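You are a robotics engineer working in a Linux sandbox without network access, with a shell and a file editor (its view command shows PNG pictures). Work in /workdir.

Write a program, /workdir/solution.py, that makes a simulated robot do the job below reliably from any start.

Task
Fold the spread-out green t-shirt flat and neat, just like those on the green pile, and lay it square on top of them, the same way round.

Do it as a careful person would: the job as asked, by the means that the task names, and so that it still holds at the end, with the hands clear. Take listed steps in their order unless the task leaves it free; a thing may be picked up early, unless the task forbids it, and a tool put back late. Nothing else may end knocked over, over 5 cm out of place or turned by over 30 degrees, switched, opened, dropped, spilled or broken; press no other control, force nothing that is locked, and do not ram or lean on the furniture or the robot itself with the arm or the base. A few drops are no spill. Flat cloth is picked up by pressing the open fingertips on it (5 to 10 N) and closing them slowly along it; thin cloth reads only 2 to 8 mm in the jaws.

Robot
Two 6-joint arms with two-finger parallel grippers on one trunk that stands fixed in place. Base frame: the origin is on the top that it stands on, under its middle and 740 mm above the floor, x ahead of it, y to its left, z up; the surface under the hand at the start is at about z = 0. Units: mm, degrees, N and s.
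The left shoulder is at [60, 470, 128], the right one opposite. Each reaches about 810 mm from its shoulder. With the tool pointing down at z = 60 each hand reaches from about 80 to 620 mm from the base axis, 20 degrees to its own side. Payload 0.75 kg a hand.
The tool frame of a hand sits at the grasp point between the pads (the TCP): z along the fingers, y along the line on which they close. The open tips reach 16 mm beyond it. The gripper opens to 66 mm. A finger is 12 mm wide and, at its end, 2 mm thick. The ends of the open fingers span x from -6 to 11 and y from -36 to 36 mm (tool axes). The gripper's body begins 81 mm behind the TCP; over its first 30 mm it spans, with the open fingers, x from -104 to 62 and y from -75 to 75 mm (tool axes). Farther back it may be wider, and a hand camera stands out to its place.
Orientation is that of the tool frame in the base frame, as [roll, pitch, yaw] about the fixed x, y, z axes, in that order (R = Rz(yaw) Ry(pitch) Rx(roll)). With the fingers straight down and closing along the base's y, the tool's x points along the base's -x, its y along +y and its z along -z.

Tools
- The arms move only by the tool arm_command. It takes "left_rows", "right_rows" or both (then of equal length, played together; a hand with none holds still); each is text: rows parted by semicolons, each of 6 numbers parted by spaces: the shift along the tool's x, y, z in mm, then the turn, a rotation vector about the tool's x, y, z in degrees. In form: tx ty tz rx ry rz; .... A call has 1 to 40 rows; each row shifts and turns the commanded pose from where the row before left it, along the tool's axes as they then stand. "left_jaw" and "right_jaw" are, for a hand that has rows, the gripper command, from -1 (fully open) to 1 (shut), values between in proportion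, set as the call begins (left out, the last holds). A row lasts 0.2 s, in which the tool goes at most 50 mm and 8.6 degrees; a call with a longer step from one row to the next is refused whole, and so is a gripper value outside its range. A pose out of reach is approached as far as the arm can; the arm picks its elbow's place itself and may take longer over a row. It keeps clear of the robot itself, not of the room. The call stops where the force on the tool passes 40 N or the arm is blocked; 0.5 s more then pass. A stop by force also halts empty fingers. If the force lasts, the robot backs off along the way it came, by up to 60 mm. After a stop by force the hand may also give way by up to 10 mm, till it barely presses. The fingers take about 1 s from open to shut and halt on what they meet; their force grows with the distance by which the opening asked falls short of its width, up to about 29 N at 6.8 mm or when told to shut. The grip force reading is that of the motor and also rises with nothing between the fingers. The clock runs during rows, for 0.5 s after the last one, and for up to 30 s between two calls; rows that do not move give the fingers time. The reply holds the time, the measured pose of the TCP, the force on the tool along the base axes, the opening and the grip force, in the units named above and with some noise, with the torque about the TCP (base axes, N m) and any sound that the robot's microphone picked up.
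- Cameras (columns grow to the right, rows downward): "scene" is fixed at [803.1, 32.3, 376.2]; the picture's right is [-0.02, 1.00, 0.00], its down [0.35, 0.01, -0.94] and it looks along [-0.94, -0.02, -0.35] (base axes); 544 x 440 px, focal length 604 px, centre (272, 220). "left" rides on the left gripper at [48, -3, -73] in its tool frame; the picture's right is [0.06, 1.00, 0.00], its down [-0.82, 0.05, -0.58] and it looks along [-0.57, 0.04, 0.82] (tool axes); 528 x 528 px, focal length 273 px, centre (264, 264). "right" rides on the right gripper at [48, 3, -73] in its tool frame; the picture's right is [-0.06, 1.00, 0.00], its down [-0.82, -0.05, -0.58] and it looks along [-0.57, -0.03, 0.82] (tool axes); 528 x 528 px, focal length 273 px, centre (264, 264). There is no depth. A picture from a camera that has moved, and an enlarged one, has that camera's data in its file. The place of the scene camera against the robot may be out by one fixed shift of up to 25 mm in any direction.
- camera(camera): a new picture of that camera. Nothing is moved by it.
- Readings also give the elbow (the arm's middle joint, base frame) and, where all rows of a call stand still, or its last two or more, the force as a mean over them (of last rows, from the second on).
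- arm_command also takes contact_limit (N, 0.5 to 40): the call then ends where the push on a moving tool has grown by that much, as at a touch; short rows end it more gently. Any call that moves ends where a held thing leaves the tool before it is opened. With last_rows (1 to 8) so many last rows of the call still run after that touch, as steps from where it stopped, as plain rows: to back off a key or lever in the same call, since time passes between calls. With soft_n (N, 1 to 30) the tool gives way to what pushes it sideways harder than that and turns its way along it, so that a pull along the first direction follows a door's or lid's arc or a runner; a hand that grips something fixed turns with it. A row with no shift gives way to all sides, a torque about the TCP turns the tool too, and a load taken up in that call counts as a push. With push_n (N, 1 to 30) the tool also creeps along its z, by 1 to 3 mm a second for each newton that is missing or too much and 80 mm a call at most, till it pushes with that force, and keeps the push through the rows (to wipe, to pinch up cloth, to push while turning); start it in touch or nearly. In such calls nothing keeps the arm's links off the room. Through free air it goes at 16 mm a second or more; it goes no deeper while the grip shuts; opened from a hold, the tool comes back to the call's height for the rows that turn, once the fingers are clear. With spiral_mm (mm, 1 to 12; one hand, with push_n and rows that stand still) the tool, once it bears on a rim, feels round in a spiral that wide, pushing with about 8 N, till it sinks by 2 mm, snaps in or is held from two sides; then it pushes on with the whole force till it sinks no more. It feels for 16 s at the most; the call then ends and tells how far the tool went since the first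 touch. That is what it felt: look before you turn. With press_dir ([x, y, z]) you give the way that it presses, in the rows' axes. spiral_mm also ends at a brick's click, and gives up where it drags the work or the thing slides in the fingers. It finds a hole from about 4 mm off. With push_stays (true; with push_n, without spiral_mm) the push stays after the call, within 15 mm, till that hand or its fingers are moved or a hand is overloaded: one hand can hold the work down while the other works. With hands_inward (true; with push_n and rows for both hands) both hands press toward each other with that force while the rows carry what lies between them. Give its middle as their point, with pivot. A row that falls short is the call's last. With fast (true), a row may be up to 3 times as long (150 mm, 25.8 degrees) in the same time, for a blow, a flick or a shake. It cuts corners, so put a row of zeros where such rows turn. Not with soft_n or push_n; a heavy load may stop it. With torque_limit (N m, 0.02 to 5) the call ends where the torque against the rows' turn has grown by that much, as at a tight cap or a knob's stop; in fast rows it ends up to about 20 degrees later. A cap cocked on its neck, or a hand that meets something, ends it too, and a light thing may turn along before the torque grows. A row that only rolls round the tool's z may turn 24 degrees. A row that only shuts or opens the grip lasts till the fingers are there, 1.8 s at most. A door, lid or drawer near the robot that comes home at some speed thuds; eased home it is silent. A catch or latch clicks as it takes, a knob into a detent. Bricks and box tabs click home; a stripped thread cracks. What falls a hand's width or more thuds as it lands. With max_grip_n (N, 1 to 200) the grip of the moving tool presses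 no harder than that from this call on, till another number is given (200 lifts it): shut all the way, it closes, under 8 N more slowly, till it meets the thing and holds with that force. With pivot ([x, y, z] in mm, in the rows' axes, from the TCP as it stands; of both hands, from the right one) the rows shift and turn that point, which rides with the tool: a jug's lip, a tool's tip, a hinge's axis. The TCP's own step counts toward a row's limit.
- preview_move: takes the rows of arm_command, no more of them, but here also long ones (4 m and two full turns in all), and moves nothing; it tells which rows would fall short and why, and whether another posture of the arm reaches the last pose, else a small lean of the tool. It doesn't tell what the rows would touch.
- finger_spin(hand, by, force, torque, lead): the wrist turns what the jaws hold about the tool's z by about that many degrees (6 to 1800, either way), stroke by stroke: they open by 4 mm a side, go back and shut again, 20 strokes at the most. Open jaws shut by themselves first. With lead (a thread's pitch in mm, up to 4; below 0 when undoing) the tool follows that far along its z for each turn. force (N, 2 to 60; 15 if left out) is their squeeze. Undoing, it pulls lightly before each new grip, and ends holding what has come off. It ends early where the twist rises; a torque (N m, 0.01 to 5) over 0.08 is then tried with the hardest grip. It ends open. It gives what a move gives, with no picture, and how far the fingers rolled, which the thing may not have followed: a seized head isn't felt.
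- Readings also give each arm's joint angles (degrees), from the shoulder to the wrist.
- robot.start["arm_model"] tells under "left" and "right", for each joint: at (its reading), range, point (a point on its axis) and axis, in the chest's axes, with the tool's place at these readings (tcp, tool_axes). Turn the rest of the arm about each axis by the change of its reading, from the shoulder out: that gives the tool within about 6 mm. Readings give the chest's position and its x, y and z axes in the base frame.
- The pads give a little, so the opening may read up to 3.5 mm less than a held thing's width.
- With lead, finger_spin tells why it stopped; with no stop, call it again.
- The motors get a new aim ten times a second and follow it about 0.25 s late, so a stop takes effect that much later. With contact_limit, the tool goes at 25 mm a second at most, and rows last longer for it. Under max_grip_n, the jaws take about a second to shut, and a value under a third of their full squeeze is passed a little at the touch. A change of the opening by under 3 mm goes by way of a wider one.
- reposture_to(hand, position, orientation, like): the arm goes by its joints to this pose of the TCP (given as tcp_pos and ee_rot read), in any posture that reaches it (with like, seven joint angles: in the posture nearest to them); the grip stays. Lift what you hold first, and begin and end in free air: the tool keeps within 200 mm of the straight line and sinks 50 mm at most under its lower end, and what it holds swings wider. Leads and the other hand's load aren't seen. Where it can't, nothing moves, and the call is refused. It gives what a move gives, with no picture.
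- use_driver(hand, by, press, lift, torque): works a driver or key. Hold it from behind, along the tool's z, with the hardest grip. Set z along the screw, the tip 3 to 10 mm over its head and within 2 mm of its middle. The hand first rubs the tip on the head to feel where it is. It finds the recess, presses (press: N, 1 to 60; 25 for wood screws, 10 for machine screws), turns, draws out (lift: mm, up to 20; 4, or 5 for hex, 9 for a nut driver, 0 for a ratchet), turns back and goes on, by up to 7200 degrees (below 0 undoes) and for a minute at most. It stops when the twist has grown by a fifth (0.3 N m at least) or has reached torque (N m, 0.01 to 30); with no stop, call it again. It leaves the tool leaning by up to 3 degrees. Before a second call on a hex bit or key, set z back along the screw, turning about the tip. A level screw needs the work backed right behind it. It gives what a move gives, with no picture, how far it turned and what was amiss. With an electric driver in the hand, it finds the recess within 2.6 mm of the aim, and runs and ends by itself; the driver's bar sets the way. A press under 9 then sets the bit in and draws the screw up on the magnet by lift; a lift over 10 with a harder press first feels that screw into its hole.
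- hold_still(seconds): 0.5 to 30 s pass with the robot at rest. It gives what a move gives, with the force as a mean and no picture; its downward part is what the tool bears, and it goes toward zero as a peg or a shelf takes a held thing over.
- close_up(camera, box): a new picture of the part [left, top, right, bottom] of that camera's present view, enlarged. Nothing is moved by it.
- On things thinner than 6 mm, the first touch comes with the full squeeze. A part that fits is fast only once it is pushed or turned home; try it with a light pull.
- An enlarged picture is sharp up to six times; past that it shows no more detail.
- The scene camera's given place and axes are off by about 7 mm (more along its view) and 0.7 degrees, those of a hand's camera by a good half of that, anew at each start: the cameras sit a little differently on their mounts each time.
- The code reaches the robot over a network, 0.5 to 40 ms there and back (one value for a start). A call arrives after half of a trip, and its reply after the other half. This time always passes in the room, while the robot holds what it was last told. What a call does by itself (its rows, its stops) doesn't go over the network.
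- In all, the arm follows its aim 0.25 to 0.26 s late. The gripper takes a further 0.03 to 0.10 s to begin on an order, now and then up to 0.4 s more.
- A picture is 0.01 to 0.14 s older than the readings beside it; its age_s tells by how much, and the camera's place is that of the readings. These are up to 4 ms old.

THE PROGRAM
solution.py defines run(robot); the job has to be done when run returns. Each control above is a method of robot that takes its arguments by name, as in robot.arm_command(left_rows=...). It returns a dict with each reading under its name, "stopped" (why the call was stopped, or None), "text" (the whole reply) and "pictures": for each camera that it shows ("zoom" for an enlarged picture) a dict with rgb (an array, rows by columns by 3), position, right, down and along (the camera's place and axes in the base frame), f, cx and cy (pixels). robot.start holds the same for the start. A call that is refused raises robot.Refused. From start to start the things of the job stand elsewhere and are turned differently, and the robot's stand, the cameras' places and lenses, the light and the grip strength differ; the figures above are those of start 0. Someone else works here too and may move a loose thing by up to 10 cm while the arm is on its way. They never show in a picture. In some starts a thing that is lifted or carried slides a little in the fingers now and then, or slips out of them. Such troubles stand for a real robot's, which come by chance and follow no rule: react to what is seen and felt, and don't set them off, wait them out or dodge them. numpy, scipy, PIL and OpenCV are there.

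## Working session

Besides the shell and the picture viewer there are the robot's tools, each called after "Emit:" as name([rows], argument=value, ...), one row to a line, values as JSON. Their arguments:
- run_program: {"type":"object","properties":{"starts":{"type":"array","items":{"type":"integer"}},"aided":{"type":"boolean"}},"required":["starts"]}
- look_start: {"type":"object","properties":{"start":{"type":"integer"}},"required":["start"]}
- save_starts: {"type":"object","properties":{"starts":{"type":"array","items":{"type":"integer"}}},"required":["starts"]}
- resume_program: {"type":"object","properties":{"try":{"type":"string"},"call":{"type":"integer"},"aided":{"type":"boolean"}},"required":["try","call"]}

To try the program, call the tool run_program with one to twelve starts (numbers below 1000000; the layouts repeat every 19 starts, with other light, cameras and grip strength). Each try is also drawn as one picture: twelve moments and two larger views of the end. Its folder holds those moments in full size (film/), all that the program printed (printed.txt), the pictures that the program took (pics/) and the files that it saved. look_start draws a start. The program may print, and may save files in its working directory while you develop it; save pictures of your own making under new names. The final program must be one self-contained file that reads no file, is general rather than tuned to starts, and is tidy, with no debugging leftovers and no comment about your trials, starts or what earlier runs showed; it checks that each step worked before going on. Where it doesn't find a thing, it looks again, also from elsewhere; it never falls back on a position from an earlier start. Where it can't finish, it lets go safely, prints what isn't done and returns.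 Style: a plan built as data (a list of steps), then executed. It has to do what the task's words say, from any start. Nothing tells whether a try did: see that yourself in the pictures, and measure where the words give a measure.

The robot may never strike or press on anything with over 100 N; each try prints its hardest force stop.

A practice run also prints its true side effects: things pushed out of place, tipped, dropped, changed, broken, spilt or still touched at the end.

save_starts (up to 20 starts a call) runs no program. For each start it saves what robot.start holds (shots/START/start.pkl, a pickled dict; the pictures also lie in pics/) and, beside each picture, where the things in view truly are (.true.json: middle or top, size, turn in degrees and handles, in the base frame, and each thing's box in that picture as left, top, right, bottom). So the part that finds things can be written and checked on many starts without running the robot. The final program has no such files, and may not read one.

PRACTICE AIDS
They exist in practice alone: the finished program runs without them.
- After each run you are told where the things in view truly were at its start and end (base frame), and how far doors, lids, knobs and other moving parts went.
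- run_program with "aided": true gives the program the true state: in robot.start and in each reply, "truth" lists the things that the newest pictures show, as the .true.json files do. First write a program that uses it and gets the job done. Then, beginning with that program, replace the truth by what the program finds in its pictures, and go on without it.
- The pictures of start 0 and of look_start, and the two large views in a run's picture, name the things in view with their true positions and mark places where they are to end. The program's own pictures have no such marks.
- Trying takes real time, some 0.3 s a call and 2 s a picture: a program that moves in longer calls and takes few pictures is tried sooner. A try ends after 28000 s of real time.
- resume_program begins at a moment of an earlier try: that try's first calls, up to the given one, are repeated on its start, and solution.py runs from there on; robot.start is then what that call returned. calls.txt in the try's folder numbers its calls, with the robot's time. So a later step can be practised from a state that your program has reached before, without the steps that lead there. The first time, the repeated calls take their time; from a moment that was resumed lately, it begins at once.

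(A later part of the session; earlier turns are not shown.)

View /workdir/pics/t.png

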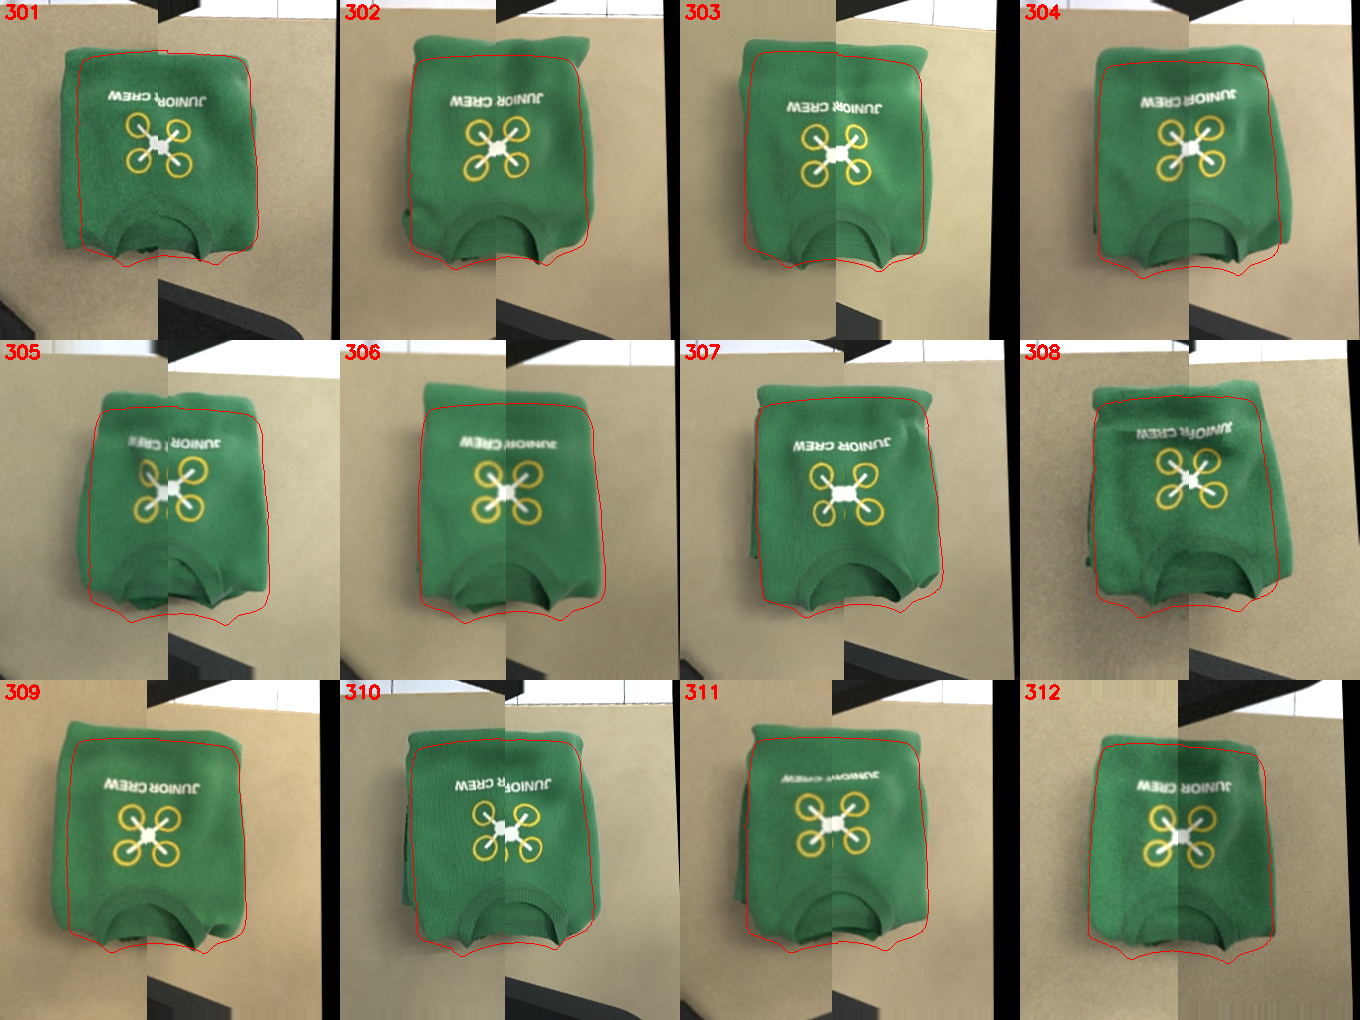

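```bash
cd /workdir && sed -n 1,420p solution.py
```

```text
"""Fold the spread-out t-shirt like those on the pile and lay it on top of them."""
from collections import namedtuple
from functools import partial

import cv2
import numpy as np
from scipy.optimize import least_squares
from scipy.spatial import cKDTree
from scipy.spatial.transform import Rotation

HANDS = ("left", "right")
SIDE = {"left": 1.0, "right": -1.0}
UP = np.array([0.0, 0.0, 1.0])
DOWN = np.diag([-1.0, 1.0, -1.0])
# In the tool frame: the point between the fingertips, and balls (centre, radius) that enclose the hand.
TIP = np.array([2.5, 0.0, 16.0])
HAND_BALLS = np.array([(0, 0, -160, 70), (0, 40, -95, 60), (0, -40, -95, 60), (-70, 0, -115, 65), (50, 0, -80, 45),
                       (0, 30, -45, 40), (0, -30, -45, 40), (0, 30, -5, 30), (0, -30, -5, 30)], float)
# Of the seven joint readings, those that move.
JOINTS = [0, 1, 3, 4, 5, 6]
FULL_OPENING = 66.0
CLOTH_Z = 3.0
# How far a resting arm hangs below its aim (mm), and how hard it pushes back (N per mm).
SAG, STIFFNESS = 4.0, 2.5
WRIST_TO_TIP = 216.0
# The farthest that the wrist is taken from the shoulder, and the most that it is rolled.
EASY_REACH, EASY_ROLL = 580.0, 161.0


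class Trouble(Exception):
    """A step did not work."""


# ---------------------------------------------------------------- geometry

def turn(vector):
    """Rotation matrix of a rotation vector given in degrees."""
    return cv2.Rodrigues(np.radians(np.asarray(vector, float)))[0]


def turn_of(matrix):
    return Rotation.from_matrix(matrix).as_rotvec(degrees=True)


def unit(vector):
    return np.asarray(vector, float) / np.linalg.norm(vector)


def heading(vector):
    return np.degrees(np.arctan2(vector[1], vector[0]))


def direction(angle):
    return np.array([np.cos(np.radians(angle)), np.sin(np.radians(angle))])


def at(point, z):
    return np.array([point[0], point[1], z], float)


def tool(yaw, lean=(0.0, 0.0)):
    """Fingers down, the camera facing along yaw, then the tips swung out by the vector lean."""
    return turn([lean[1], -lean[0], 0.0]) @ turn(UP * yaw) @ DOWN


def aside(hand):
    return np.array([340.0, SIDE[hand] * 320, 280.0]), tool(-SIDE[hand] * 80)


def blend(a, b, share):
    return a[0] + (b[0] - a[0]) * share, turn(turn_of(b[1] @ a[1].T) * share) @ a[1]


def edge_distance(points, polygon):
    """Signed distance of points from a closed polygon."""
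    side = np.roll(polygon, -1, 0) - polygon
    offset = points[:, None] - polygon
    share = np.clip((offset * side).sum(-1) / (side * side).sum(-1), 0, 1)
    offset = offset - share[..., None] * side
    nearest = (offset * offset).sum(-1).argmin(1)
    offset, side = offset[np.arange(len(points)), nearest], side[nearest]
    return np.hypot(*offset.T) * np.sign(side[:, 0] * offset[:, 1] - side[:, 1] * offset[:, 0])


# ---------------------------------------------------------------- arms

class Arm:
    """Kinematics of one arm, with the errors that the calibration finds."""

    # Usual sizes of the errors: joint offsets, shift of the base, shift and turn of the hand's camera.
    ERROR_SPREAD = np.array([0.6, 0.6, 0.6, 2.5, 2.5, 3.0] + [5.0] * 3 + [2.5] * 3 + [0.3] * 3)

    def __init__(self, start, hand):
        model, chest = start["arm_model"][hand], np.array(start["chest position"])
        self.hand = hand
        self.home = np.array(model["at"])[JOINTS]
        self.limits = np.array(model["range"])[JOINTS]
        self.points = np.array(model["point"])[JOINTS] + chest
        self.axes = np.array([unit(model["axis"][j]) for j in JOINTS])
        self.tcp = np.array(model["tcp"]) + chest
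        self.frame = Rotation.from_matrix(np.array(model["tool_axes"]).T).as_matrix()
        self.shoulder = self.points[1]
        self.errors = np.zeros(15)

    def chain(self, joints):
        """The TCP pose as the motors reckon it, and the joints' points and axes."""
        frame, shift, points, axes = np.eye(3), np.zeros(3), [], []
        for point, axis, angle in zip(self.points, self.axes, joints - self.home):
            points.append(frame @ point + shift)
            axes.append(frame @ axis)
            frame = frame @ turn(axis * angle)
            shift = points[-1] - frame @ point
        return frame @ self.tcp + shift, frame @ self.frame, np.array(points), np.array(axes)

    def solve(self, pose, joints):
        """Joint angles near the given ones for a TCP pose, or None if there are none."""
        for _ in range(40):
            place, frame, points, axes = self.chain(joints)
            miss = np.r_[pose[0] - place, 3.5 * turn_of(pose[1] @ frame.T)]
            if np.linalg.norm(miss) < 0.05:
                return joints
            jacobian = np.c_[np.radians(np.cross(axes, place - points)), 3.5 * axes].T
            step = np.linalg.solve(jacobian.T @ jacobian + 0.01 * np.eye(6), jacobian.T @ miss)
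            joints = joints + step * min(1.0, 20.0 / np.abs(step).max())
        return None

    def tip(self, joints):
        """True pose of the fingertips at these joint readings."""
        place, frame = self.chain(joints + self.errors[:6])[:2]
        return place + self.errors[6:9] + frame @ TIP, frame

    def balls(self, joints):
        """Centres and radii of balls that enclose the forearm and the hand."""
        place, frame, points = self.chain(joints + self.errors[:6])[:3]
        centres = np.vstack([np.linspace(points[2], points[4], 8), place + HAND_BALLS[:, :3] @ frame.T])
        return centres, np.r_[[60.0] * 8, HAND_BALLS[:, 3]]

    def joints_for(self, tip, near, margin=3.0):
        """Joint readings that truly put the fingertips at a pose, or None if out of reach."""
        joints = self.solve((tip[0] - tip[1] @ TIP - self.errors[6:9], tip[1]), near + self.errors[:6])
        if joints is None:
            return None
        joints = joints - self.errors[:6]
        inside = (joints > self.limits[:, 0] + margin) & (joints < self.limits[:, 1] - margin)
        return joints if inside.all() else None


class Hands:
    """Moves the fingertips along true paths in the base frame."""

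    def __init__(self, robot):
        self.robot = robot
        self.reading = robot.start
        self.arms = {hand: Arm(robot.start, hand) for hand in HANDS}
        self.aim = {hand: self.unsagged(hand) for hand in HANDS}
        self.trail = []

    def unsagged(self, hand):
        """What the arm was last told, judged from where it rests: it sags a little below that."""
        joints = self.joints(hand)
        place, frame = self.arms[hand].chain(joints)[:2]
        if np.linalg.norm(turn_of(frame @ DOWN.T)) < 2.0:
            frame = DOWN
        found = self.arms[hand].solve((place + SAG * UP, frame), joints)
        return joints if found is None else found

    def joints(self, hand):
        frame = Rotation.from_euler("xyz", self.reading[hand + "_ee_rot"], degrees=True).as_matrix()
        coarse = np.array(self.reading[hand + "_joint angles"])[JOINTS]
        fine = self.arms[hand].solve((np.array(self.reading[hand + "_tcp_pos"]), frame), coarse)
        return fine if fine is not None and np.abs(fine - coarse).max() < 1 else coarse

    def tip(self, hand):
        return self.arms[hand].tip(self.joints(hand))

    def aimed_tip(self, hand):
        return self.arms[hand].tip(self.aim[hand])

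    def sag(self, hand):
        """How far below their aim the fingertips would hang if nothing bore them."""
        borne = self.reading[hand + "_contact_force"][2]
        return self.aimed_tip(hand)[0][2] - self.tip(hand)[0][2] + borne / STIFFNESS

    def settle_aim(self, hand):
        """A push leaves the aim as far down as the tool has crept."""
        place, frame = self.aimed_tip(hand)
        joints = self.arms[hand].joints_for((at(place, self.tip(hand)[0][2]), frame), self.aim[hand], 0.0)
        self.aim[hand] = self.joints(hand) if joints is None else joints

    def play(self, tracks, **options):
        """Runs tracks of joint angles, one for each hand and all of one length."""
        count = len(next(iter(tracks.values())))
        for first in range(0, count, 40):
            rows = {}
            for hand, track in tracks.items():
                part = [self.aim[hand]] + list(track[first:first + 40])
                poses = [self.arms[hand].chain(joints)[:2] for joints in part]
                steps = [np.r_[a[1].T @ (b[0] - a[0]), turn_of(a[1].T @ b[1])] for a, b in zip(poses, poses[1:])]
                rows[hand + "_rows"] = ";".join(" ".join(f"{v:.3f}" for v in step) for step in steps)
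                self.aim[hand] = part[-1]
            self.reading = self.robot.arm_command(**rows, **options)
            if self.reading["stopped"] or any("out of reach" in key for key in self.reading):
                for hand in tracks:
                    self.aim[hand] = self.joints(hand)
                raise Trouble(f"a move was cut short ({self.reading['stopped'] or 'out of reach'})")

    def follow(self, paths, speed=150.0, **options):
        """Leads the fingertips through lists of poses, in step with each other."""
        tracks = {hand: [] for hand in paths}
        before = {hand: self.aimed_tip(hand) for hand in paths}
        for poses in zip(*paths.values()):
            after = dict(zip(paths, poses))
            rows = max(max(np.linalg.norm(after[h][0] - before[h][0]) / (0.2 * speed),
                           np.linalg.norm(turn_of(after[h][1] @ before[h][1].T)) / 8.0) for h in paths)
            rows = max(1, int(np.ceil(rows - 0.01)))
            for hand, track in tracks.items():
                for row in range(1, rows + 1):
                    pose = blend(before[hand], after[hand], row / rows)
                    joints = self.arms[hand].joints_for(pose, track[-1] if track else self.aim[hand])
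                    if joints is None:
                        raise Trouble(f"the {hand} hand cannot reach {pose[0].round()}")
                    track.append(joints)
            before = after
        self.play(tracks, **options)

    def posture(self, hand, pose):
        """Joint angles for a pose with the elbow up and the wrist bent down, or None."""
        arm = self.arms[hand]
        swing = -SIDE[hand] * heading(pose[0] - arm.shoulder)
        roll = (swing + SIDE[hand] * heading(-pose[1][:, 0]) + 180) % 360 - 180
        for guess in (roll, roll - 360 * np.sign(roll)):
            joints = arm.joints_for(pose, np.array([swing, 0.0, 90.0, 0.0, 80.0, guess]))
            if joints is not None and joints[4] > 5:
                return joints
        return None

    def travel(self, poses, **options):
        """Takes empty hands to poses by their joints, on the simplest route that keeps them apart."""
        goals = {hand: self.posture(hand, pose) for hand, pose in poses.items()}
        for hand, goal in goals.items():
            if goal is None:
                raise Trouble(f"the {hand} hand cannot reach {poses[hand][0].round()}")
        sides = {hand: self.posture(hand, aside(hand)) for hand in HANDS}
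        routes = [first + then for first in [[]] + orders(sides) for then in orders(goals)]
        for leg in min(routes, key=lambda route: self.crowding(route) + 3 * len(route)):
            self.swing(leg, **options)

    def crowding(self, route):
        """How much closer than they should the arms come to each other along a route."""
        joints, gaps = dict(self.aim), []
        for leg in route:
            goals = {**joints, **leg}
            gaps += [self.gap({hand: joints[hand] + share * (goals[hand] - joints[hand]) for hand in HANDS})
                     for share in np.linspace(0, 1, 21)[1:-1]]
            joints = goals
        return (np.maximum(10.0 - np.array(gaps), 0.0) ** 2).sum()

    def gap(self, joints):
        (left, left_radii), (right, right_radii) = (self.arms[hand].balls(joints[hand]) for hand in HANDS)
        return (np.linalg.norm(left[:, None] - right, axis=2) - left_radii[:, None] - right_radii).min()

    def swing(self, goals, **options):
        options = {key: value for key, value in options.items() if key.split("_")[0] in goals}
        for count in range(1, 120):
            tracks = {hand: np.linspace(self.aim[hand], goal, count + 1) for hand, goal in goals.items()}
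            if all(self.is_gentle(hand, track) for hand, track in tracks.items()):
                break
        self.play({hand: track[1:] for hand, track in tracks.items()}, **options)

    def is_gentle(self, hand, track):
        if np.abs(track[1] - track[0]).max() > 12:
            return False
        poses = [self.arms[hand].chain(joints)[:2] for joints in track]
        return all(np.linalg.norm(b[0] - a[0]) < 48 and np.linalg.norm(turn_of(a[1].T @ b[1])) < 8.4
                   for a, b in zip(poses, poses[1:]))

    def stay(self, hands, rows=1, **options):
        self.play({hand: [self.aim[hand]] * rows for hand in hands}, **options)


def orders(goals):
    """The ways in which hands can go to their goals: together or one after the other."""
    singly = [{hand: goal} for hand, goal in goals.items()]
    return [[goals], singly, singly[::-1]]


def jaws(hands, opening):
    return {hand + "_jaw": 1.0 - 2.0 * opening / FULL_OPENING for hand in hands}


# ---------------------------------------------------------------- pictures

FINGER_IN_PICTURE = np.array([[0, 215], [182, 186], [203, 240], [135, 450], [120, 528], [0, 528]]) / 528.0


class View:
    """A picture of a hand camera, sorted into cloth, background and what the robot hides."""

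    def __init__(self, hands, hand):
        picture = hands.robot.camera(camera=hand)["pictures"][hand]
        self.arm, self.joints = hands.arms[hand], hands.joints(hand)
        self.rgb, self.focal = picture["rgb"], picture["f"]
        self.middle = np.array([picture["cx"], picture["cy"]])
        place, frame = self.arm.chain(self.joints)[:2]
        axes = Rotation.from_matrix(np.c_[picture["right"], picture["down"], picture["along"]]).as_matrix()
        self.mount = frame.T @ (picture["position"] - place), frame.T @ axes
        red, green, blue = cv2.split(cv2.GaussianBlur(self.rgb.astype(np.float32), (0, 0), 0.8))
        self.cloth = ((green - red) > 0.11 * (green + red + 20)) & (green > blue)
        self.print = self.enclosed() & (red > 0.62 * green) & (red > 0.8 * np.median(np.r_[green[self.cloth], 255]))
        self.hidden = np.zeros(self.cloth.shape, np.uint8)
        for finger in (FINGER_IN_PICTURE, FINGER_IN_PICTURE * [-1, 1] + [1, 0]):
            cv2.fillPoly(self.hidden, [np.int32(finger * self.cloth.shape[::-1])], 1)
        other = HANDS[hand == "left"]
        self.hide_arm(hands.arms[other], hands.joints(other))

    def outlines(self):
        lines = cv2.findContours(self.cloth.astype(np.uint8), cv2.RETR_EXTERNAL, cv2.CHAIN_APPROX_NONE)[0]
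        return [line[:, 0] for line in lines if cv2.contourArea(line) > 600]

    def enclosed(self):
        """All that lies well within the outlines of the cloth."""
        filled = cv2.fillPoly(np.zeros(self.cloth.shape, np.uint8), self.outlines(), 1)
        return cv2.erode(filled, np.ones((9, 9), np.uint8)) > 0

    def hide_points(self, points):
        pixels, depth = self.project(points)
        if (depth > 20).sum() > 2:
            cv2.fillConvexPoly(self.hidden, cv2.convexHull(np.int32(np.clip(pixels[depth > 20], -9e3, 9e3))), 1)

    def hide_arm(self, arm, joints):
        for centre, radius in zip(*arm.balls(joints)):
            pixel, depth = self.project(centre)
            if depth > radius and np.abs(pixel).max() < 2000:
                cv2.circle(self.hidden, tuple(int(v) for v in pixel), int(1.2 * self.focal * radius / depth), 1, -1)

    def camera(self, errors=None):
        errors = self.arm.errors if errors is None else errors
        place, frame = self.arm.chain(self.joints + errors[:6])[:2]
        return place + errors[6:9] + frame @ (self.mount[0] + errors[9:12]), frame @ turn(errors[12:]) @ self.mount[1]

    def project(self, points):
        place, axes = self.camera()
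        local = (points - place) @ axes
        return self.middle + self.focal * local[..., :2] / np.maximum(local[..., 2:], 1.0), local[..., 2]

    def on_plane(self, pixels, z, errors=None):
        place, axes = self.camera(errors)
        rays = np.c_[(pixels - self.middle) / self.focal, np.ones(len(pixels))] @ axes.T
        return place[:2] + rays[:, :2] * ((z - place[2]) / np.minimum(rays[:, 2:], -1e-3))

    def sample(self, image, points, outside=0):
        pixels, depth = self.project(points)
        pixels[depth < 20] = -9
        pixels = np.clip(pixels - 0.5, -9, 9999).astype(np.float32)
        return cv2.remap(np.float32(image), pixels[..., 0], pixels[..., 1], cv2.INTER_LINEAR, borderValue=outside)

    def edge_pixels(self):
        """Pixels on the outer edge of the cloth that nothing hides."""
        pixels = np.vstack(self.outlines() + [np.zeros((0, 2), int)])
        blocked = cv2.dilate(self.hidden, np.ones((5, 5), np.uint8), borderValue=1)
        return pixels[blocked[pixels[:, 1], pixels[:, 0]] == 0] + 0.5


class TopView:
    """Several views merged on a level plane; rows run along x and columns along y."""

    CORNER = np.array([-80.0, -500.0])
    SIZE = np.array([780.0, 1300.0])

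    def __init__(self, views, z=CLOTH_Z, cell=2.0, agreement=0.5):
        self.cell = cell
        cells = np.stack(np.indices((self.SIZE / cell).astype(int)), -1)
        points = np.dstack([self.place(cells), np.full(cells.shape[:2], z)])
        votes, weight = 0.0, 0.0
        for view in views:
            offset = points - view.camera()[0]
            sharpness = (offset[..., 2] ** 2 / (offset * offset).sum(-1)) ** 3
            share = (view.sample(view.hidden, points, 1) == 0) * sharpness
            votes = votes + share * view.sample(view.cloth, points)
            weight = weight + share
        self.seen = weight > 0.004
        self.cloth = self.seen & (votes > agreement * weight)

    def place(self, cells):
        return self.CORNER + np.asarray(cells) * self.cell

    def cells(self, places):
        return (np.asarray(places) - self.CORNER) / self.cell

    def erase(self, polygon, margin):
        """Takes away the cloth within a polygon and a margin round it."""
        corners, mask = [np.int32(self.cells(polygon)[:, ::-1].round())], self.cloth.astype(np.uint8)
        self.cloth = cv2.polylines(cv2.fillPoly(mask, corners, 0), corners, True, 0, int(2 * margin / self.cell)) > 0

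    def patches(self, least_area=8000.0):
        """Outlines of the pieces of cloth, the largest first."""
        mask = cv2.morphologyEx(self.cloth.astype(np.uint8), cv2.MORPH_OPEN, np.ones((3, 3), np.uint8))
        lines = cv2.findContours(mask, cv2.RETR_EXTERNAL, cv2.CHAIN_APPROX_NONE)[0]
        lines = sorted(lines, key=cv2.contourArea, reverse=True)
        return [self.place(line[:, 0, ::-1]) for line in lines if cv2.contourArea(line) * self.cell ** 2 > least_area]


# ---------------------------------------------------------------- the shirt

class Frame:
    """A place and heading on the table: u runs along the heading, v to its left."""

    def __init__(self, origin, angle):
        self.origin, self.angle = np.array(origin, float), angle
        self.axes = np.array([direction(angle), direction(angle + 90)])

    def world(self, local):
        return self.origin + np.asarray(local, float) @ self.axes

    def local(self, world):
        return (np.asarray(world)[..., :2] - self.origin) @ self.axes.T


# Half the outline of a common t-shirt in units of its length, from the hem's middle round to the neck's.
TEE = np.array([[0, 0], [0, 0.37], [0.59, 0.37], [0.55, 0.46], [0.76, 0.57], [0.85, 0.42], [0.90, 0.33],
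```

```bash
cd /workdir && sed -n 420,830p solution.py
```

```text
TEE = np.array([[0, 0], [0, 0.37], [0.59, 0.37], [0.55, 0.46], [0.76, 0.57], [0.85, 0.42], [0.90, 0.33],
                [0.975, 0.145], [1.0, 0.12], [0.975, 0.075], [0.965, 0]])
HEM_CORNER, CUFF_TOP, NECK_PEAK = 1, 4, 8


def whole(half):
    return np.vstack([half, half[-2:0:-1] * [1, -1]])


def find_tee(views, halves):
    """The frame and half outline, out of those offered, that best cover the cloth."""
    top = TopView(views, cell=10.0)
    evidence = np.float32(np.where(top.cloth, 1.0, -1.0) * top.seen)
    best = (-np.inf, None, None)
    for half in halves:
        centre = np.array([half[:, 0].max() / 2, 0.0])
        for angle in range(-180, 180, 6):
            corners = Frame((0, 0), angle).world(whole(half) - centre) / top.cell + 40
            stencil = cv2.fillPoly(np.zeros((81, 81), np.float32), [np.int32(corners[:, ::-1] * 16)], 1.0, shift=4)
            _, score, _, cell = cv2.minMaxLoc(cv2.filter2D(evidence, -1, stencil, borderType=cv2.BORDER_CONSTANT))
            score /= stencil.sum() ** 0.5
            if score > best[0]:
                best = score, Frame(top.place(cell[::-1]) - centre[0] * direction(angle), angle), half
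    return best[1:]


def calibrate(arms, views):
    """Fits the errors of both arms together with the spread shirt's frame and outline."""
    frame, guess = find_tee(views, [TEE * length for length in (380, 415, 450, 490, 530)])
    edges = []
    for view in views:
        pixels = view.edge_pixels()
        pixels = pixels[np.abs(edge_distance(frame.local(view.on_plane(pixels, CLOTH_Z)), whole(guess))) < 70]
        edges.append(pixels[::max(1, len(pixels) // 70)])

    def unpack(x):
        errors = dict(zip(HANDS, x[:30].reshape(2, 15) * Arm.ERROR_SPREAD))
        half = guess * (1 + 0.05 * x[33]) + 5.0 * x[34:].reshape(-1, 2) * (guess != 0)
        return errors, Frame(frame.origin + 30 * x[30:32], frame.angle + 5 * x[32]), half

    def misses(x):
        errors, shirt, half = unpack(x)
        points = [view.on_plane(pixels, CLOTH_Z, errors[view.arm.hand]) for view, pixels in zip(views, edges)]
        return edge_distance(shirt.local(np.vstack(points)), whole(half))

    x = np.zeros(34 + guess.size)
    for spread in (20.0, 8.0, 3.0, 1.5):
        def cost(x):
            miss = misses(x) / spread
            return np.r_[0.6 * np.sign(miss) * np.sqrt(np.log1p(miss * miss)), x]
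        x = least_squares(cost, x, method="lm", max_nfev=10 * len(x), xtol=1e-3, ftol=1e-3).x
    errors, shirt, half = unpack(x)
    for hand in HANDS:
        arms[hand].errors = errors[hand]
    fits = [np.median(np.abs(part)) if len(part) else np.inf
            for part in np.split(misses(x), np.cumsum([len(pixels) for pixels in edges])[:-1])]
    return shirt, half, np.array(fits)


def fit_outline(points, polygon, frame, turning=True):
    """The frame near the given one in which the points lie best on the polygon."""
    def moved(x):
        return Frame(frame.origin + x[:2], frame.angle + 0.3 * x[2] * turning)

    def misses(x):
        return np.r_[edge_distance(moved(x - 100).local(points), polygon), 0.01 * (x - 100)]

    x = np.full(3, 100.0)
    for spread in (25.0, 5.0):
        x = least_squares(misses, x, loss="cauchy", f_scale=spread).x
    return moved(x - 100)


def middle_of(points):
    return np.array(cv2.minAreaRect(np.float32(points))[0])


def extreme(points, way):
    return points[np.argmax(points @ np.asarray(way, float))]


def edge_at(points, through, way):
    """The last of the outline's points on the line that runs through a point in a way."""
    way = unit(way)
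    near = points[np.abs((points - through) @ [-way[1], way[0]]) < 2.5]
    if not len(near):
        raise Trouble("the cloth does not lie where it should")
    return extreme(near, way)


def middle_line(points, stations):
    """How far to the left the middle between an outline's sides lies at these places along it."""
    return np.mean([edge_at(points, (u, 0), (0, side))[1] for u in stations for side in (1, -1)])


def slant_of(points):
    """The heading of the middle between the sides of an outline that lies about the origin."""
    stations = np.array([40, 52, 64, 76])
    return heading([2 * stations.mean(), middle_line(points, stations) - middle_line(points, -stations)])


# ---------------------------------------------------------------- looking

# Fingertip place, yaw and lean of the left hand for looking; the right hand mirrors them.
SURVEY = [((200, 350, 170), -140, (25, -30)),
          ((460, 320, 210), -120, (15, 0)),
          ((450, 330, 190), -90, (-20, -40)),
          ((190, 210, 180), -90, (35, 10)),
          ((190, 340, 190), -20, (-30, -25)),
          ((190, 340, 380), -10, (0, -25))]
OVERVIEW = [((400, 165, 350), -175, (33, 0)), ((230, 165, 350), -175, (33, 0))]


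def look_pose(hand, place, yaw, lean):
    side = SIDE[hand]
    return np.array(place) * [1, side, 1], tool(side * yaw, np.array(lean) * [1, side])


def look_from(hands, stations):
    views = []
    for station in stations:
        hands.travel({hand: look_pose(hand, *station) for hand in HANDS}, **jaws(HANDS, FULL_OPENING))
        views += [View(hands, hand) for hand in HANDS]
    return views


def look_down_on(hands, place):
    """Views of the left hand: one at a slant, then straight down on both sides of a place."""
    side = 1 if place[1] > 300 else -1
    slant = at(place - [0, side * 215], 190), tool(side * 90)
    hands.travel({"left": slant, "right": aside("right")}, **jaws(HANDS, FULL_OPENING))
    views = [View(hands, "left")]
    for yaw in (side * 90.0, -side * 90.0):
        frame = tool(yaw, -35 * direction(yaw))
        poses = [(at(place - 110 * direction(yaw), z), frame) for z in range(370, 200, -20)]
        poses = [pose for pose in poses if hands.posture("left", pose) is not None]
        if not poses:
            raise Trouble("the pile is out of reach")
        hands.travel({"left": poses[0]}, **jaws(["left"], FULL_OPENING))
        views.append(View(hands, "left"))
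    return views


def find_print(views, near):
    """The height at which the views agree on the print of a shirt, and the print's points."""
    grid = near + (np.stack(np.indices((160, 160)), -1) - 80) * 1.5
    masks = [cv2.GaussianBlur(np.float32(view.print), (0, 0), 1.0) for view in views]

    def seen_at(z):
        points = np.dstack([grid, np.full(grid.shape[:2], z)])
        return np.array([view.sample(mask, points) for view, mask in zip(views, masks)])

    def agreement(z):
        seen = seen_at(z)
        return seen.min(0).sum() / (seen.max(0).sum() + 1)

    height = max(np.arange(16.0, 150.0), key=agreement)
    points = grid[seen_at(height).min(0) > 0.3]
    if len(points) < 80:
        raise Trouble("no folded shirt shows its print there")
    return height, points


class Pile:
    """The top of the pile: u runs from its middle toward the fold, away from the collar."""

    def __init__(self, views, near):
        self.top, self.print = find_print(views, near)
        mark = self.print.mean(0)
        patches = TopView(views[1:], self.top - 8, 1.5, agreement=0.9).patches()
        patches = [line for line in patches if cv2.pointPolygonTest(np.float32(line), tuple(mark), False) > 0]
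        if not patches:
            raise Trouble("the pile's outline is not clear")
        middle, _, angle = cv2.minAreaRect(np.float32(patches[0]))
        angle = max(angle + np.arange(-360, 360, 90), key=lambda a: direction(a) @ (mark - middle))
        angle += slant_of(Frame(middle, angle).local(patches[0]))
        self.frame = Frame(middle, (angle + 180) % 360 - 180)
        self.length, self.width = np.ptp(self.frame.local(patches[0]), axis=0)
        if not (150 < self.length < 300 and 130 < self.width < 260):
            raise Trouble("what was taken for the pile is not the size of a folded shirt")

    def box(self, margin):
        corners = np.array([[1, 1], [1, -1], [-1, -1], [-1, 1]]) * (np.array([self.length, self.width]) / 2 + margin)
        return np.array([at(corner, z) for corner in self.frame.world(corners) for z in (0, self.top)])


# ---------------------------------------------------------------- handling cloth

PRESS = 7.0
TRUNK_CLEARANCE = 95.0
# What the jaws read at the most with nothing in them, and at the least on all layers of the cross fold.
EMPTY, ALL_LAYERS = 0.7, 4.8
# A pinch across the cloth's edge: the inner finger lands a bite inside it, the outer one on the table.
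# With scoop the hand moves that far inward as it shuts, so that the outer finger does all the gathering.
# The shut jaws have to read at least the thickness.
Grip = namedtuple("Grip", "edge inward yaw opening bite lean z scoop thickness", defaults=(0.0, CLOTH_Z, 0.0, EMPTY))
# Where a pinched edge is laid, over what height and with what swing away from the trunk, and the hand's pose there.
Lay = namedtuple("Lay", "end height yaw lean swing", defaults=(0.0, 0.0))
# Shares of the way and of the height: an arc lifts a flap clear, a roll keeps what lies on it shut in.
ARC = [(0.06, 0.25), (0.28, 0.75), (0.5, 1.0), (0.72, 0.8), (0.94, 0.3), (1.0, 0.0)]
ROLL = [(0.04, 0.5), (0.22, 0.95), (0.5, 1.0), (0.78, 0.85), (0.96, 0.35), (1.0, 0.0)]


def lean_of(frame):
    return np.degrees(np.arccos(min(1.0, -frame[2, 2]))) * frame[:2, 2] / max(np.hypot(*frame[:2, 2]), 1e-6)


def reaching(hands, hand, place, yaw, lean=(0.0, 0.0), level=False):
    """The tool pose at a place, leaning out no more than the arm needs to reach it.

    With level, the lean keeps both fingertips at one height."""
    shoulder = hands.arms[hand].shoulder
    outward = unit((place - shoulder)[:2])
    if level and abs(direction(yaw) @ outward) > 0.5:
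        outward = direction(yaw) * np.sign(direction(yaw) @ outward)
    for extra in np.arange(0.0, 80.0, 0.5):
        frame = tool(yaw, np.asarray(lean) + extra * outward)
        if np.linalg.norm(place - WRIST_TO_TIP * frame[:, 2] - shoulder) < EASY_REACH:
            return np.asarray(place, float), frame
    raise Trouble(f"the {hand} hand cannot reach {np.round(place)}")


def move(hands, *stages, **options):
    """Leads the hands through stages, each of which gives a pose for every moving hand."""
    hands.follow({hand: [stage[hand] for stage in stages] for hand in stages[0]}, **options)


def grip_pose(hands, hand, grip, height):
    place = at(grip.edge + grip.inward * (grip.bite - grip.opening / 2), grip.z + height)
    return reaching(hands, hand, place, grip.yaw, grip.lean * direction(grip.yaw), level=height < 40)


def sighted(view, grip, outline):
    """The grip moved onto the edge that a close view shows, if the cloth still lies as it did."""
    points = view.on_plane(view.edge_pixels(), grip.z)
    across = (points - grip.edge) @ grip.inward
    beside = (points - grip.edge) @ [-grip.inward[1], grip.inward[0]]
    close = across[(np.abs(beside) < 6) & (np.abs(across) < 20)]
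    known = outline[np.linalg.norm(outline - grip.edge, axis=1) < 70]
    if not len(close) or np.median(cKDTree(points).query(known)[0]) > 25:
        raise Trouble("the shirt has been moved")
    return grip._replace(edge=grip.edge + np.median(close) * grip.inward)


def hover(hands, grips):
    """Brings the open fingertips close over the grips, making up for how far the arms fall short."""
    above = {hand: grip_pose(hands, hand, grip, 26) for hand, grip in grips.items()}
    openings = {key: value for hand, grip in grips.items() for key, value in jaws([hand], grip.opening).items()}
    move(hands, above, speed=100.0, **openings)
    close = {}
    for hand, grip in grips.items():
        place, frame = grip_pose(hands, hand, grip, 9)
        shortfall = np.clip(above[hand][0] - hands.tip(hand)[0], -10, [10, 10, 4])
        close[hand] = place + shortfall - 8 * frame[:, 2] * [1, 1, 0], frame
    move(hands, close, speed=60.0)


def press_and_shut(hands, hand, grip):
    """Gives the point of the cloth on which the inner fingertip came down."""
    press = dict(push_n=PRESS, press_dir=[float(-z) for z in hands.tip(hand)[1][2]])
    for _ in range(5):
        hands.stay([hand], 6, **press)
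        if hands.reading[hand + "_contact_force"][2] > PRESS:
            break
    held = hands.tip(hand)[0][:2] + grip.inward * grip.opening / 2
    if grip.scoop:
        hands.settle_aim(hand)
        place, frame = hands.aimed_tip(hand)
        path = [(place + at(grip.inward * grip.scoop * share, 0), frame) for share in (0.5, 1.0, 1.0, 1.0, 1.0)]
        hands.follow({hand: path}, **press, **jaws([hand], 0))
    else:
        hands.stay([hand], 2, **press, **jaws([hand], 0))
    hands.settle_aim(hand)
    check_held(hands, [hand], grip.thickness)
    return held


def pinch(job, grips):
    """Pinches the cloth's edge with both hands, deeper at each new attempt; gives the points held."""
    hands = job.hands
    hands.travel({hand: grip_pose(hands, hand, grips[hand], 70) for hand in HANDS}, **jaws(HANDS, FULL_OPENING))
    more = 5.0 * job.attempt
    grips = {hand: grip._replace(opening=grip.opening + more, bite=grip.bite + more) for hand, grip in grips.items()}
    grips = {hand: sighted(job.view(hand), grip, job.outline) for hand, grip in grips.items()}
    hover(hands, grips)
    held = {hand: press_and_shut(hands, hand, grip) for hand, grip in grips.items()}
    hands.trail = [{hand: (hands.aimed_tip(hand)[0] + 15 * UP, hands.aimed_tip(hand)[1]) for hand in HANDS}]
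    return held


def check_held(hands, holding, thickness=EMPTY):
    for hand in holding:
        if hands.reading[hand + "_width"] < thickness:
            raise Trouble(f"the {hand} hand holds too little cloth")


def carry(hands, *stages, **options):
    move(hands, *stages, **options)
    hands.trail += stages
    check_held(hands, HANDS)


def steer(hands, *stages, **options):
    """Carries from stage to stage, making up for how far the soft arms trail sideways."""
    for stage in stages:
        lags = np.array([hands.aimed_tip(hand)[0] - hands.tip(hand)[0] for hand in HANDS])[:, :2]
        across = unit((stage["left"][0] - stage["right"][0])[:2])
        lags = np.clip(lags - np.outer((lags - lags.mean(0)) @ across, across), -25, 25)
        ahead = {hand: (stage[hand][0] + at(lag, 0), stage[hand][1]) for hand, lag in zip(HANDS, lags)}
        carry(hands, ahead, **options)


def shifted(hands, hand, shift, lean_kept=1.0):
    """The pose at which a hand aims, shifted, and leaning farther out if it has to."""
    place, frame = hands.aimed_tip(hand)
    lean = lean_of(frame)
    yaw = heading(-(turn([-lean[1], lean[0], 0.0]) @ frame)[:, 0])
    return reaching(hands, hand, place + shift, yaw, lean_kept * lean)


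def let_go(hands, opening, away, lean_kept=1.0):
    """Opens the jaws a little, draws them off the cloth's edge and lifts them."""
    hands.trail = []
    hands.stay(HANDS, 1, **jaws(HANDS, opening))
    move(hands, {hand: shifted(hands, hand, at(away, 22)) for hand in HANDS},
         {hand: shifted(hands, hand, at(away, 80), lean_kept) for hand in HANDS})


def back_out(hands):
    """Takes what is still held back the way it came, lets it go and lifts the hands off it."""
    trail, hands.trail = hands.trail, []
    if trail:
        move(hands, *trail[::-1], speed=110.0)
    hands.stay(HANDS, 1, **jaws(HANDS, FULL_OPENING))
    rises = {hand: 110 - hands.aimed_tip(hand)[0][2] for hand in HANDS}
    if max(rises.values()) > 0:
        move(hands, {hand: shifted(hands, hand, rise * UP) for hand, rise in rises.items() if rise > 0})


def fold_over(hands, grips, lays, arc, low, away):
    """Takes the pinched edge over to where it is to lie and lets it go."""
    starts = {hand: hands.tip(hand)[0][:2] for hand in HANDS}
    leans = {hand: lean_of(hands.aimed_tip(hand)[1]) @ direction(grips[hand].yaw) for hand in HANDS}

    def pose(hand, share, lift):
        grip, lay = grips[hand], lays[hand]
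        place = starts[hand] + share * (lay.end - starts[hand])
        place[0] += lay.swing * np.interp(share, (0.28, 0.72, 0.94, 1.0), (0, 1, 0.8, 0))
        yaw = grip.yaw + share * (lay.yaw - grip.yaw)
        lean = (leans[hand] + share * (lay.lean - leans[hand])) * direction(yaw)
        lean[0] = min(lean[0], (place[0] - TRUNK_CLEARANCE) / 3.7)
        return reaching(hands, hand, at(place, CLOTH_Z + low * share + lift * lay.height), yaw, lean)

    stages = [{hand: pose(hand, *point) for hand in HANDS} for point in arc]
    carry(hands, *stages[:2], speed=110.0)
    carry(hands, *stages[2:], speed=110.0)
    let_go(hands, 24, away * unit(sum(lays[hand].end - starts[hand] for hand in HANDS)))


class Tow:
    """Both hands hold the folded shirt by the ends of its cross fold and draw it along."""

    def __init__(self, job, line):
        """Line is 0 if the left hand takes the shirt's left corner, and -180 if it takes the right one."""
        hands, frame, points = job.hands, job.frame, job.points()
        self.hands, self.line, self.length = hands, line, np.ptp(points[:, 0])
        middle = middle_line(points, points[:, 0].max() - np.array([40, 60, 80]))
        off_middle = job.pile.width / 2 - 18 - 4 * job.attempt
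        self.grips = {}
        for hand, side in SIDE.items():
            corner = side * direction(line)[0]
            edge = frame.world(edge_at(points, (0, middle + corner * off_middle), (1, 0)))
            self.grips[hand] = Grip(edge, job.way(180), frame.angle - 90, 56, 38, lean=22.0 if corner > 0 else -12.0,
                                    z=12.0, scoop=25.0, thickness=ALL_LAYERS - 1.5 * job.attempt)
        pinch(job, self.grips)
        tips = [hands.tip(hand)[0][:2] for hand in HANDS]
        self.span = np.linalg.norm(tips[0] - tips[1]) / 2
        self.start = Frame(np.mean(tips, 0), frame.angle)

    def stage(self, place, angle, z, lean=0.0, taut=3.0):
        """The middle of the fold at a place, with the shirt heading along angle."""
        poses = {}
        for hand, side in SIDE.items():
            tip = at(Frame(place, angle + self.line).world([0, side * (self.span + taut)]), z)
            yaw = side * min(side * (angle - 90), EASY_ROLL + side * heading(tip - self.hands.arms[hand].shoulder))
            tilt = self.grips[hand].lean * direction(angle - 90) - lean * direction(angle)
            poses[hand] = reaching(self.hands, hand, tip, yaw, tilt)
        return poses

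    def set_down(self, target, z, lean):
        """Leaves the fold's edge at the target's origin."""
        steer(self.hands, self.stage(target.world([-14, 0]), target.angle, z, lean, taut=0.0), speed=90.0)
        let_go(self.hands, 44, 20 * target.axes[0], 0.8)


# ---------------------------------------------------------------- the job

# The face-down shirt has its neck this far from the trunk and its side this far from the pile.
NECK_X, PILE_GAP = 74.0, 70.0
# The farthest from its shoulder that a hand can pinch.
FAR_REACH = 722.0
# Cloth that goes into the round of a fold: at the sleeve and across the shirt.
SLEEVE_ALLOWANCE, CROSS_ALLOWANCE = 15.0, 60.0
ROLL_HEIGHT = 105.0
# Where the cross fold is left between the two quarter turns.
SIDEWAYS = Frame((258.0, 45.0), 90.0)
# Both hands reach over a pile at this y; it is pushed with the fingertips at this height.
PILE_WITHIN_REACH, PUSH_Z = 193.0, 10.0
# A shirt that is drawn in from the right trails crookedly; its fold is aimed off by this much.
AIM_OFF, AIM_TURN = -5.0, -2.0
```

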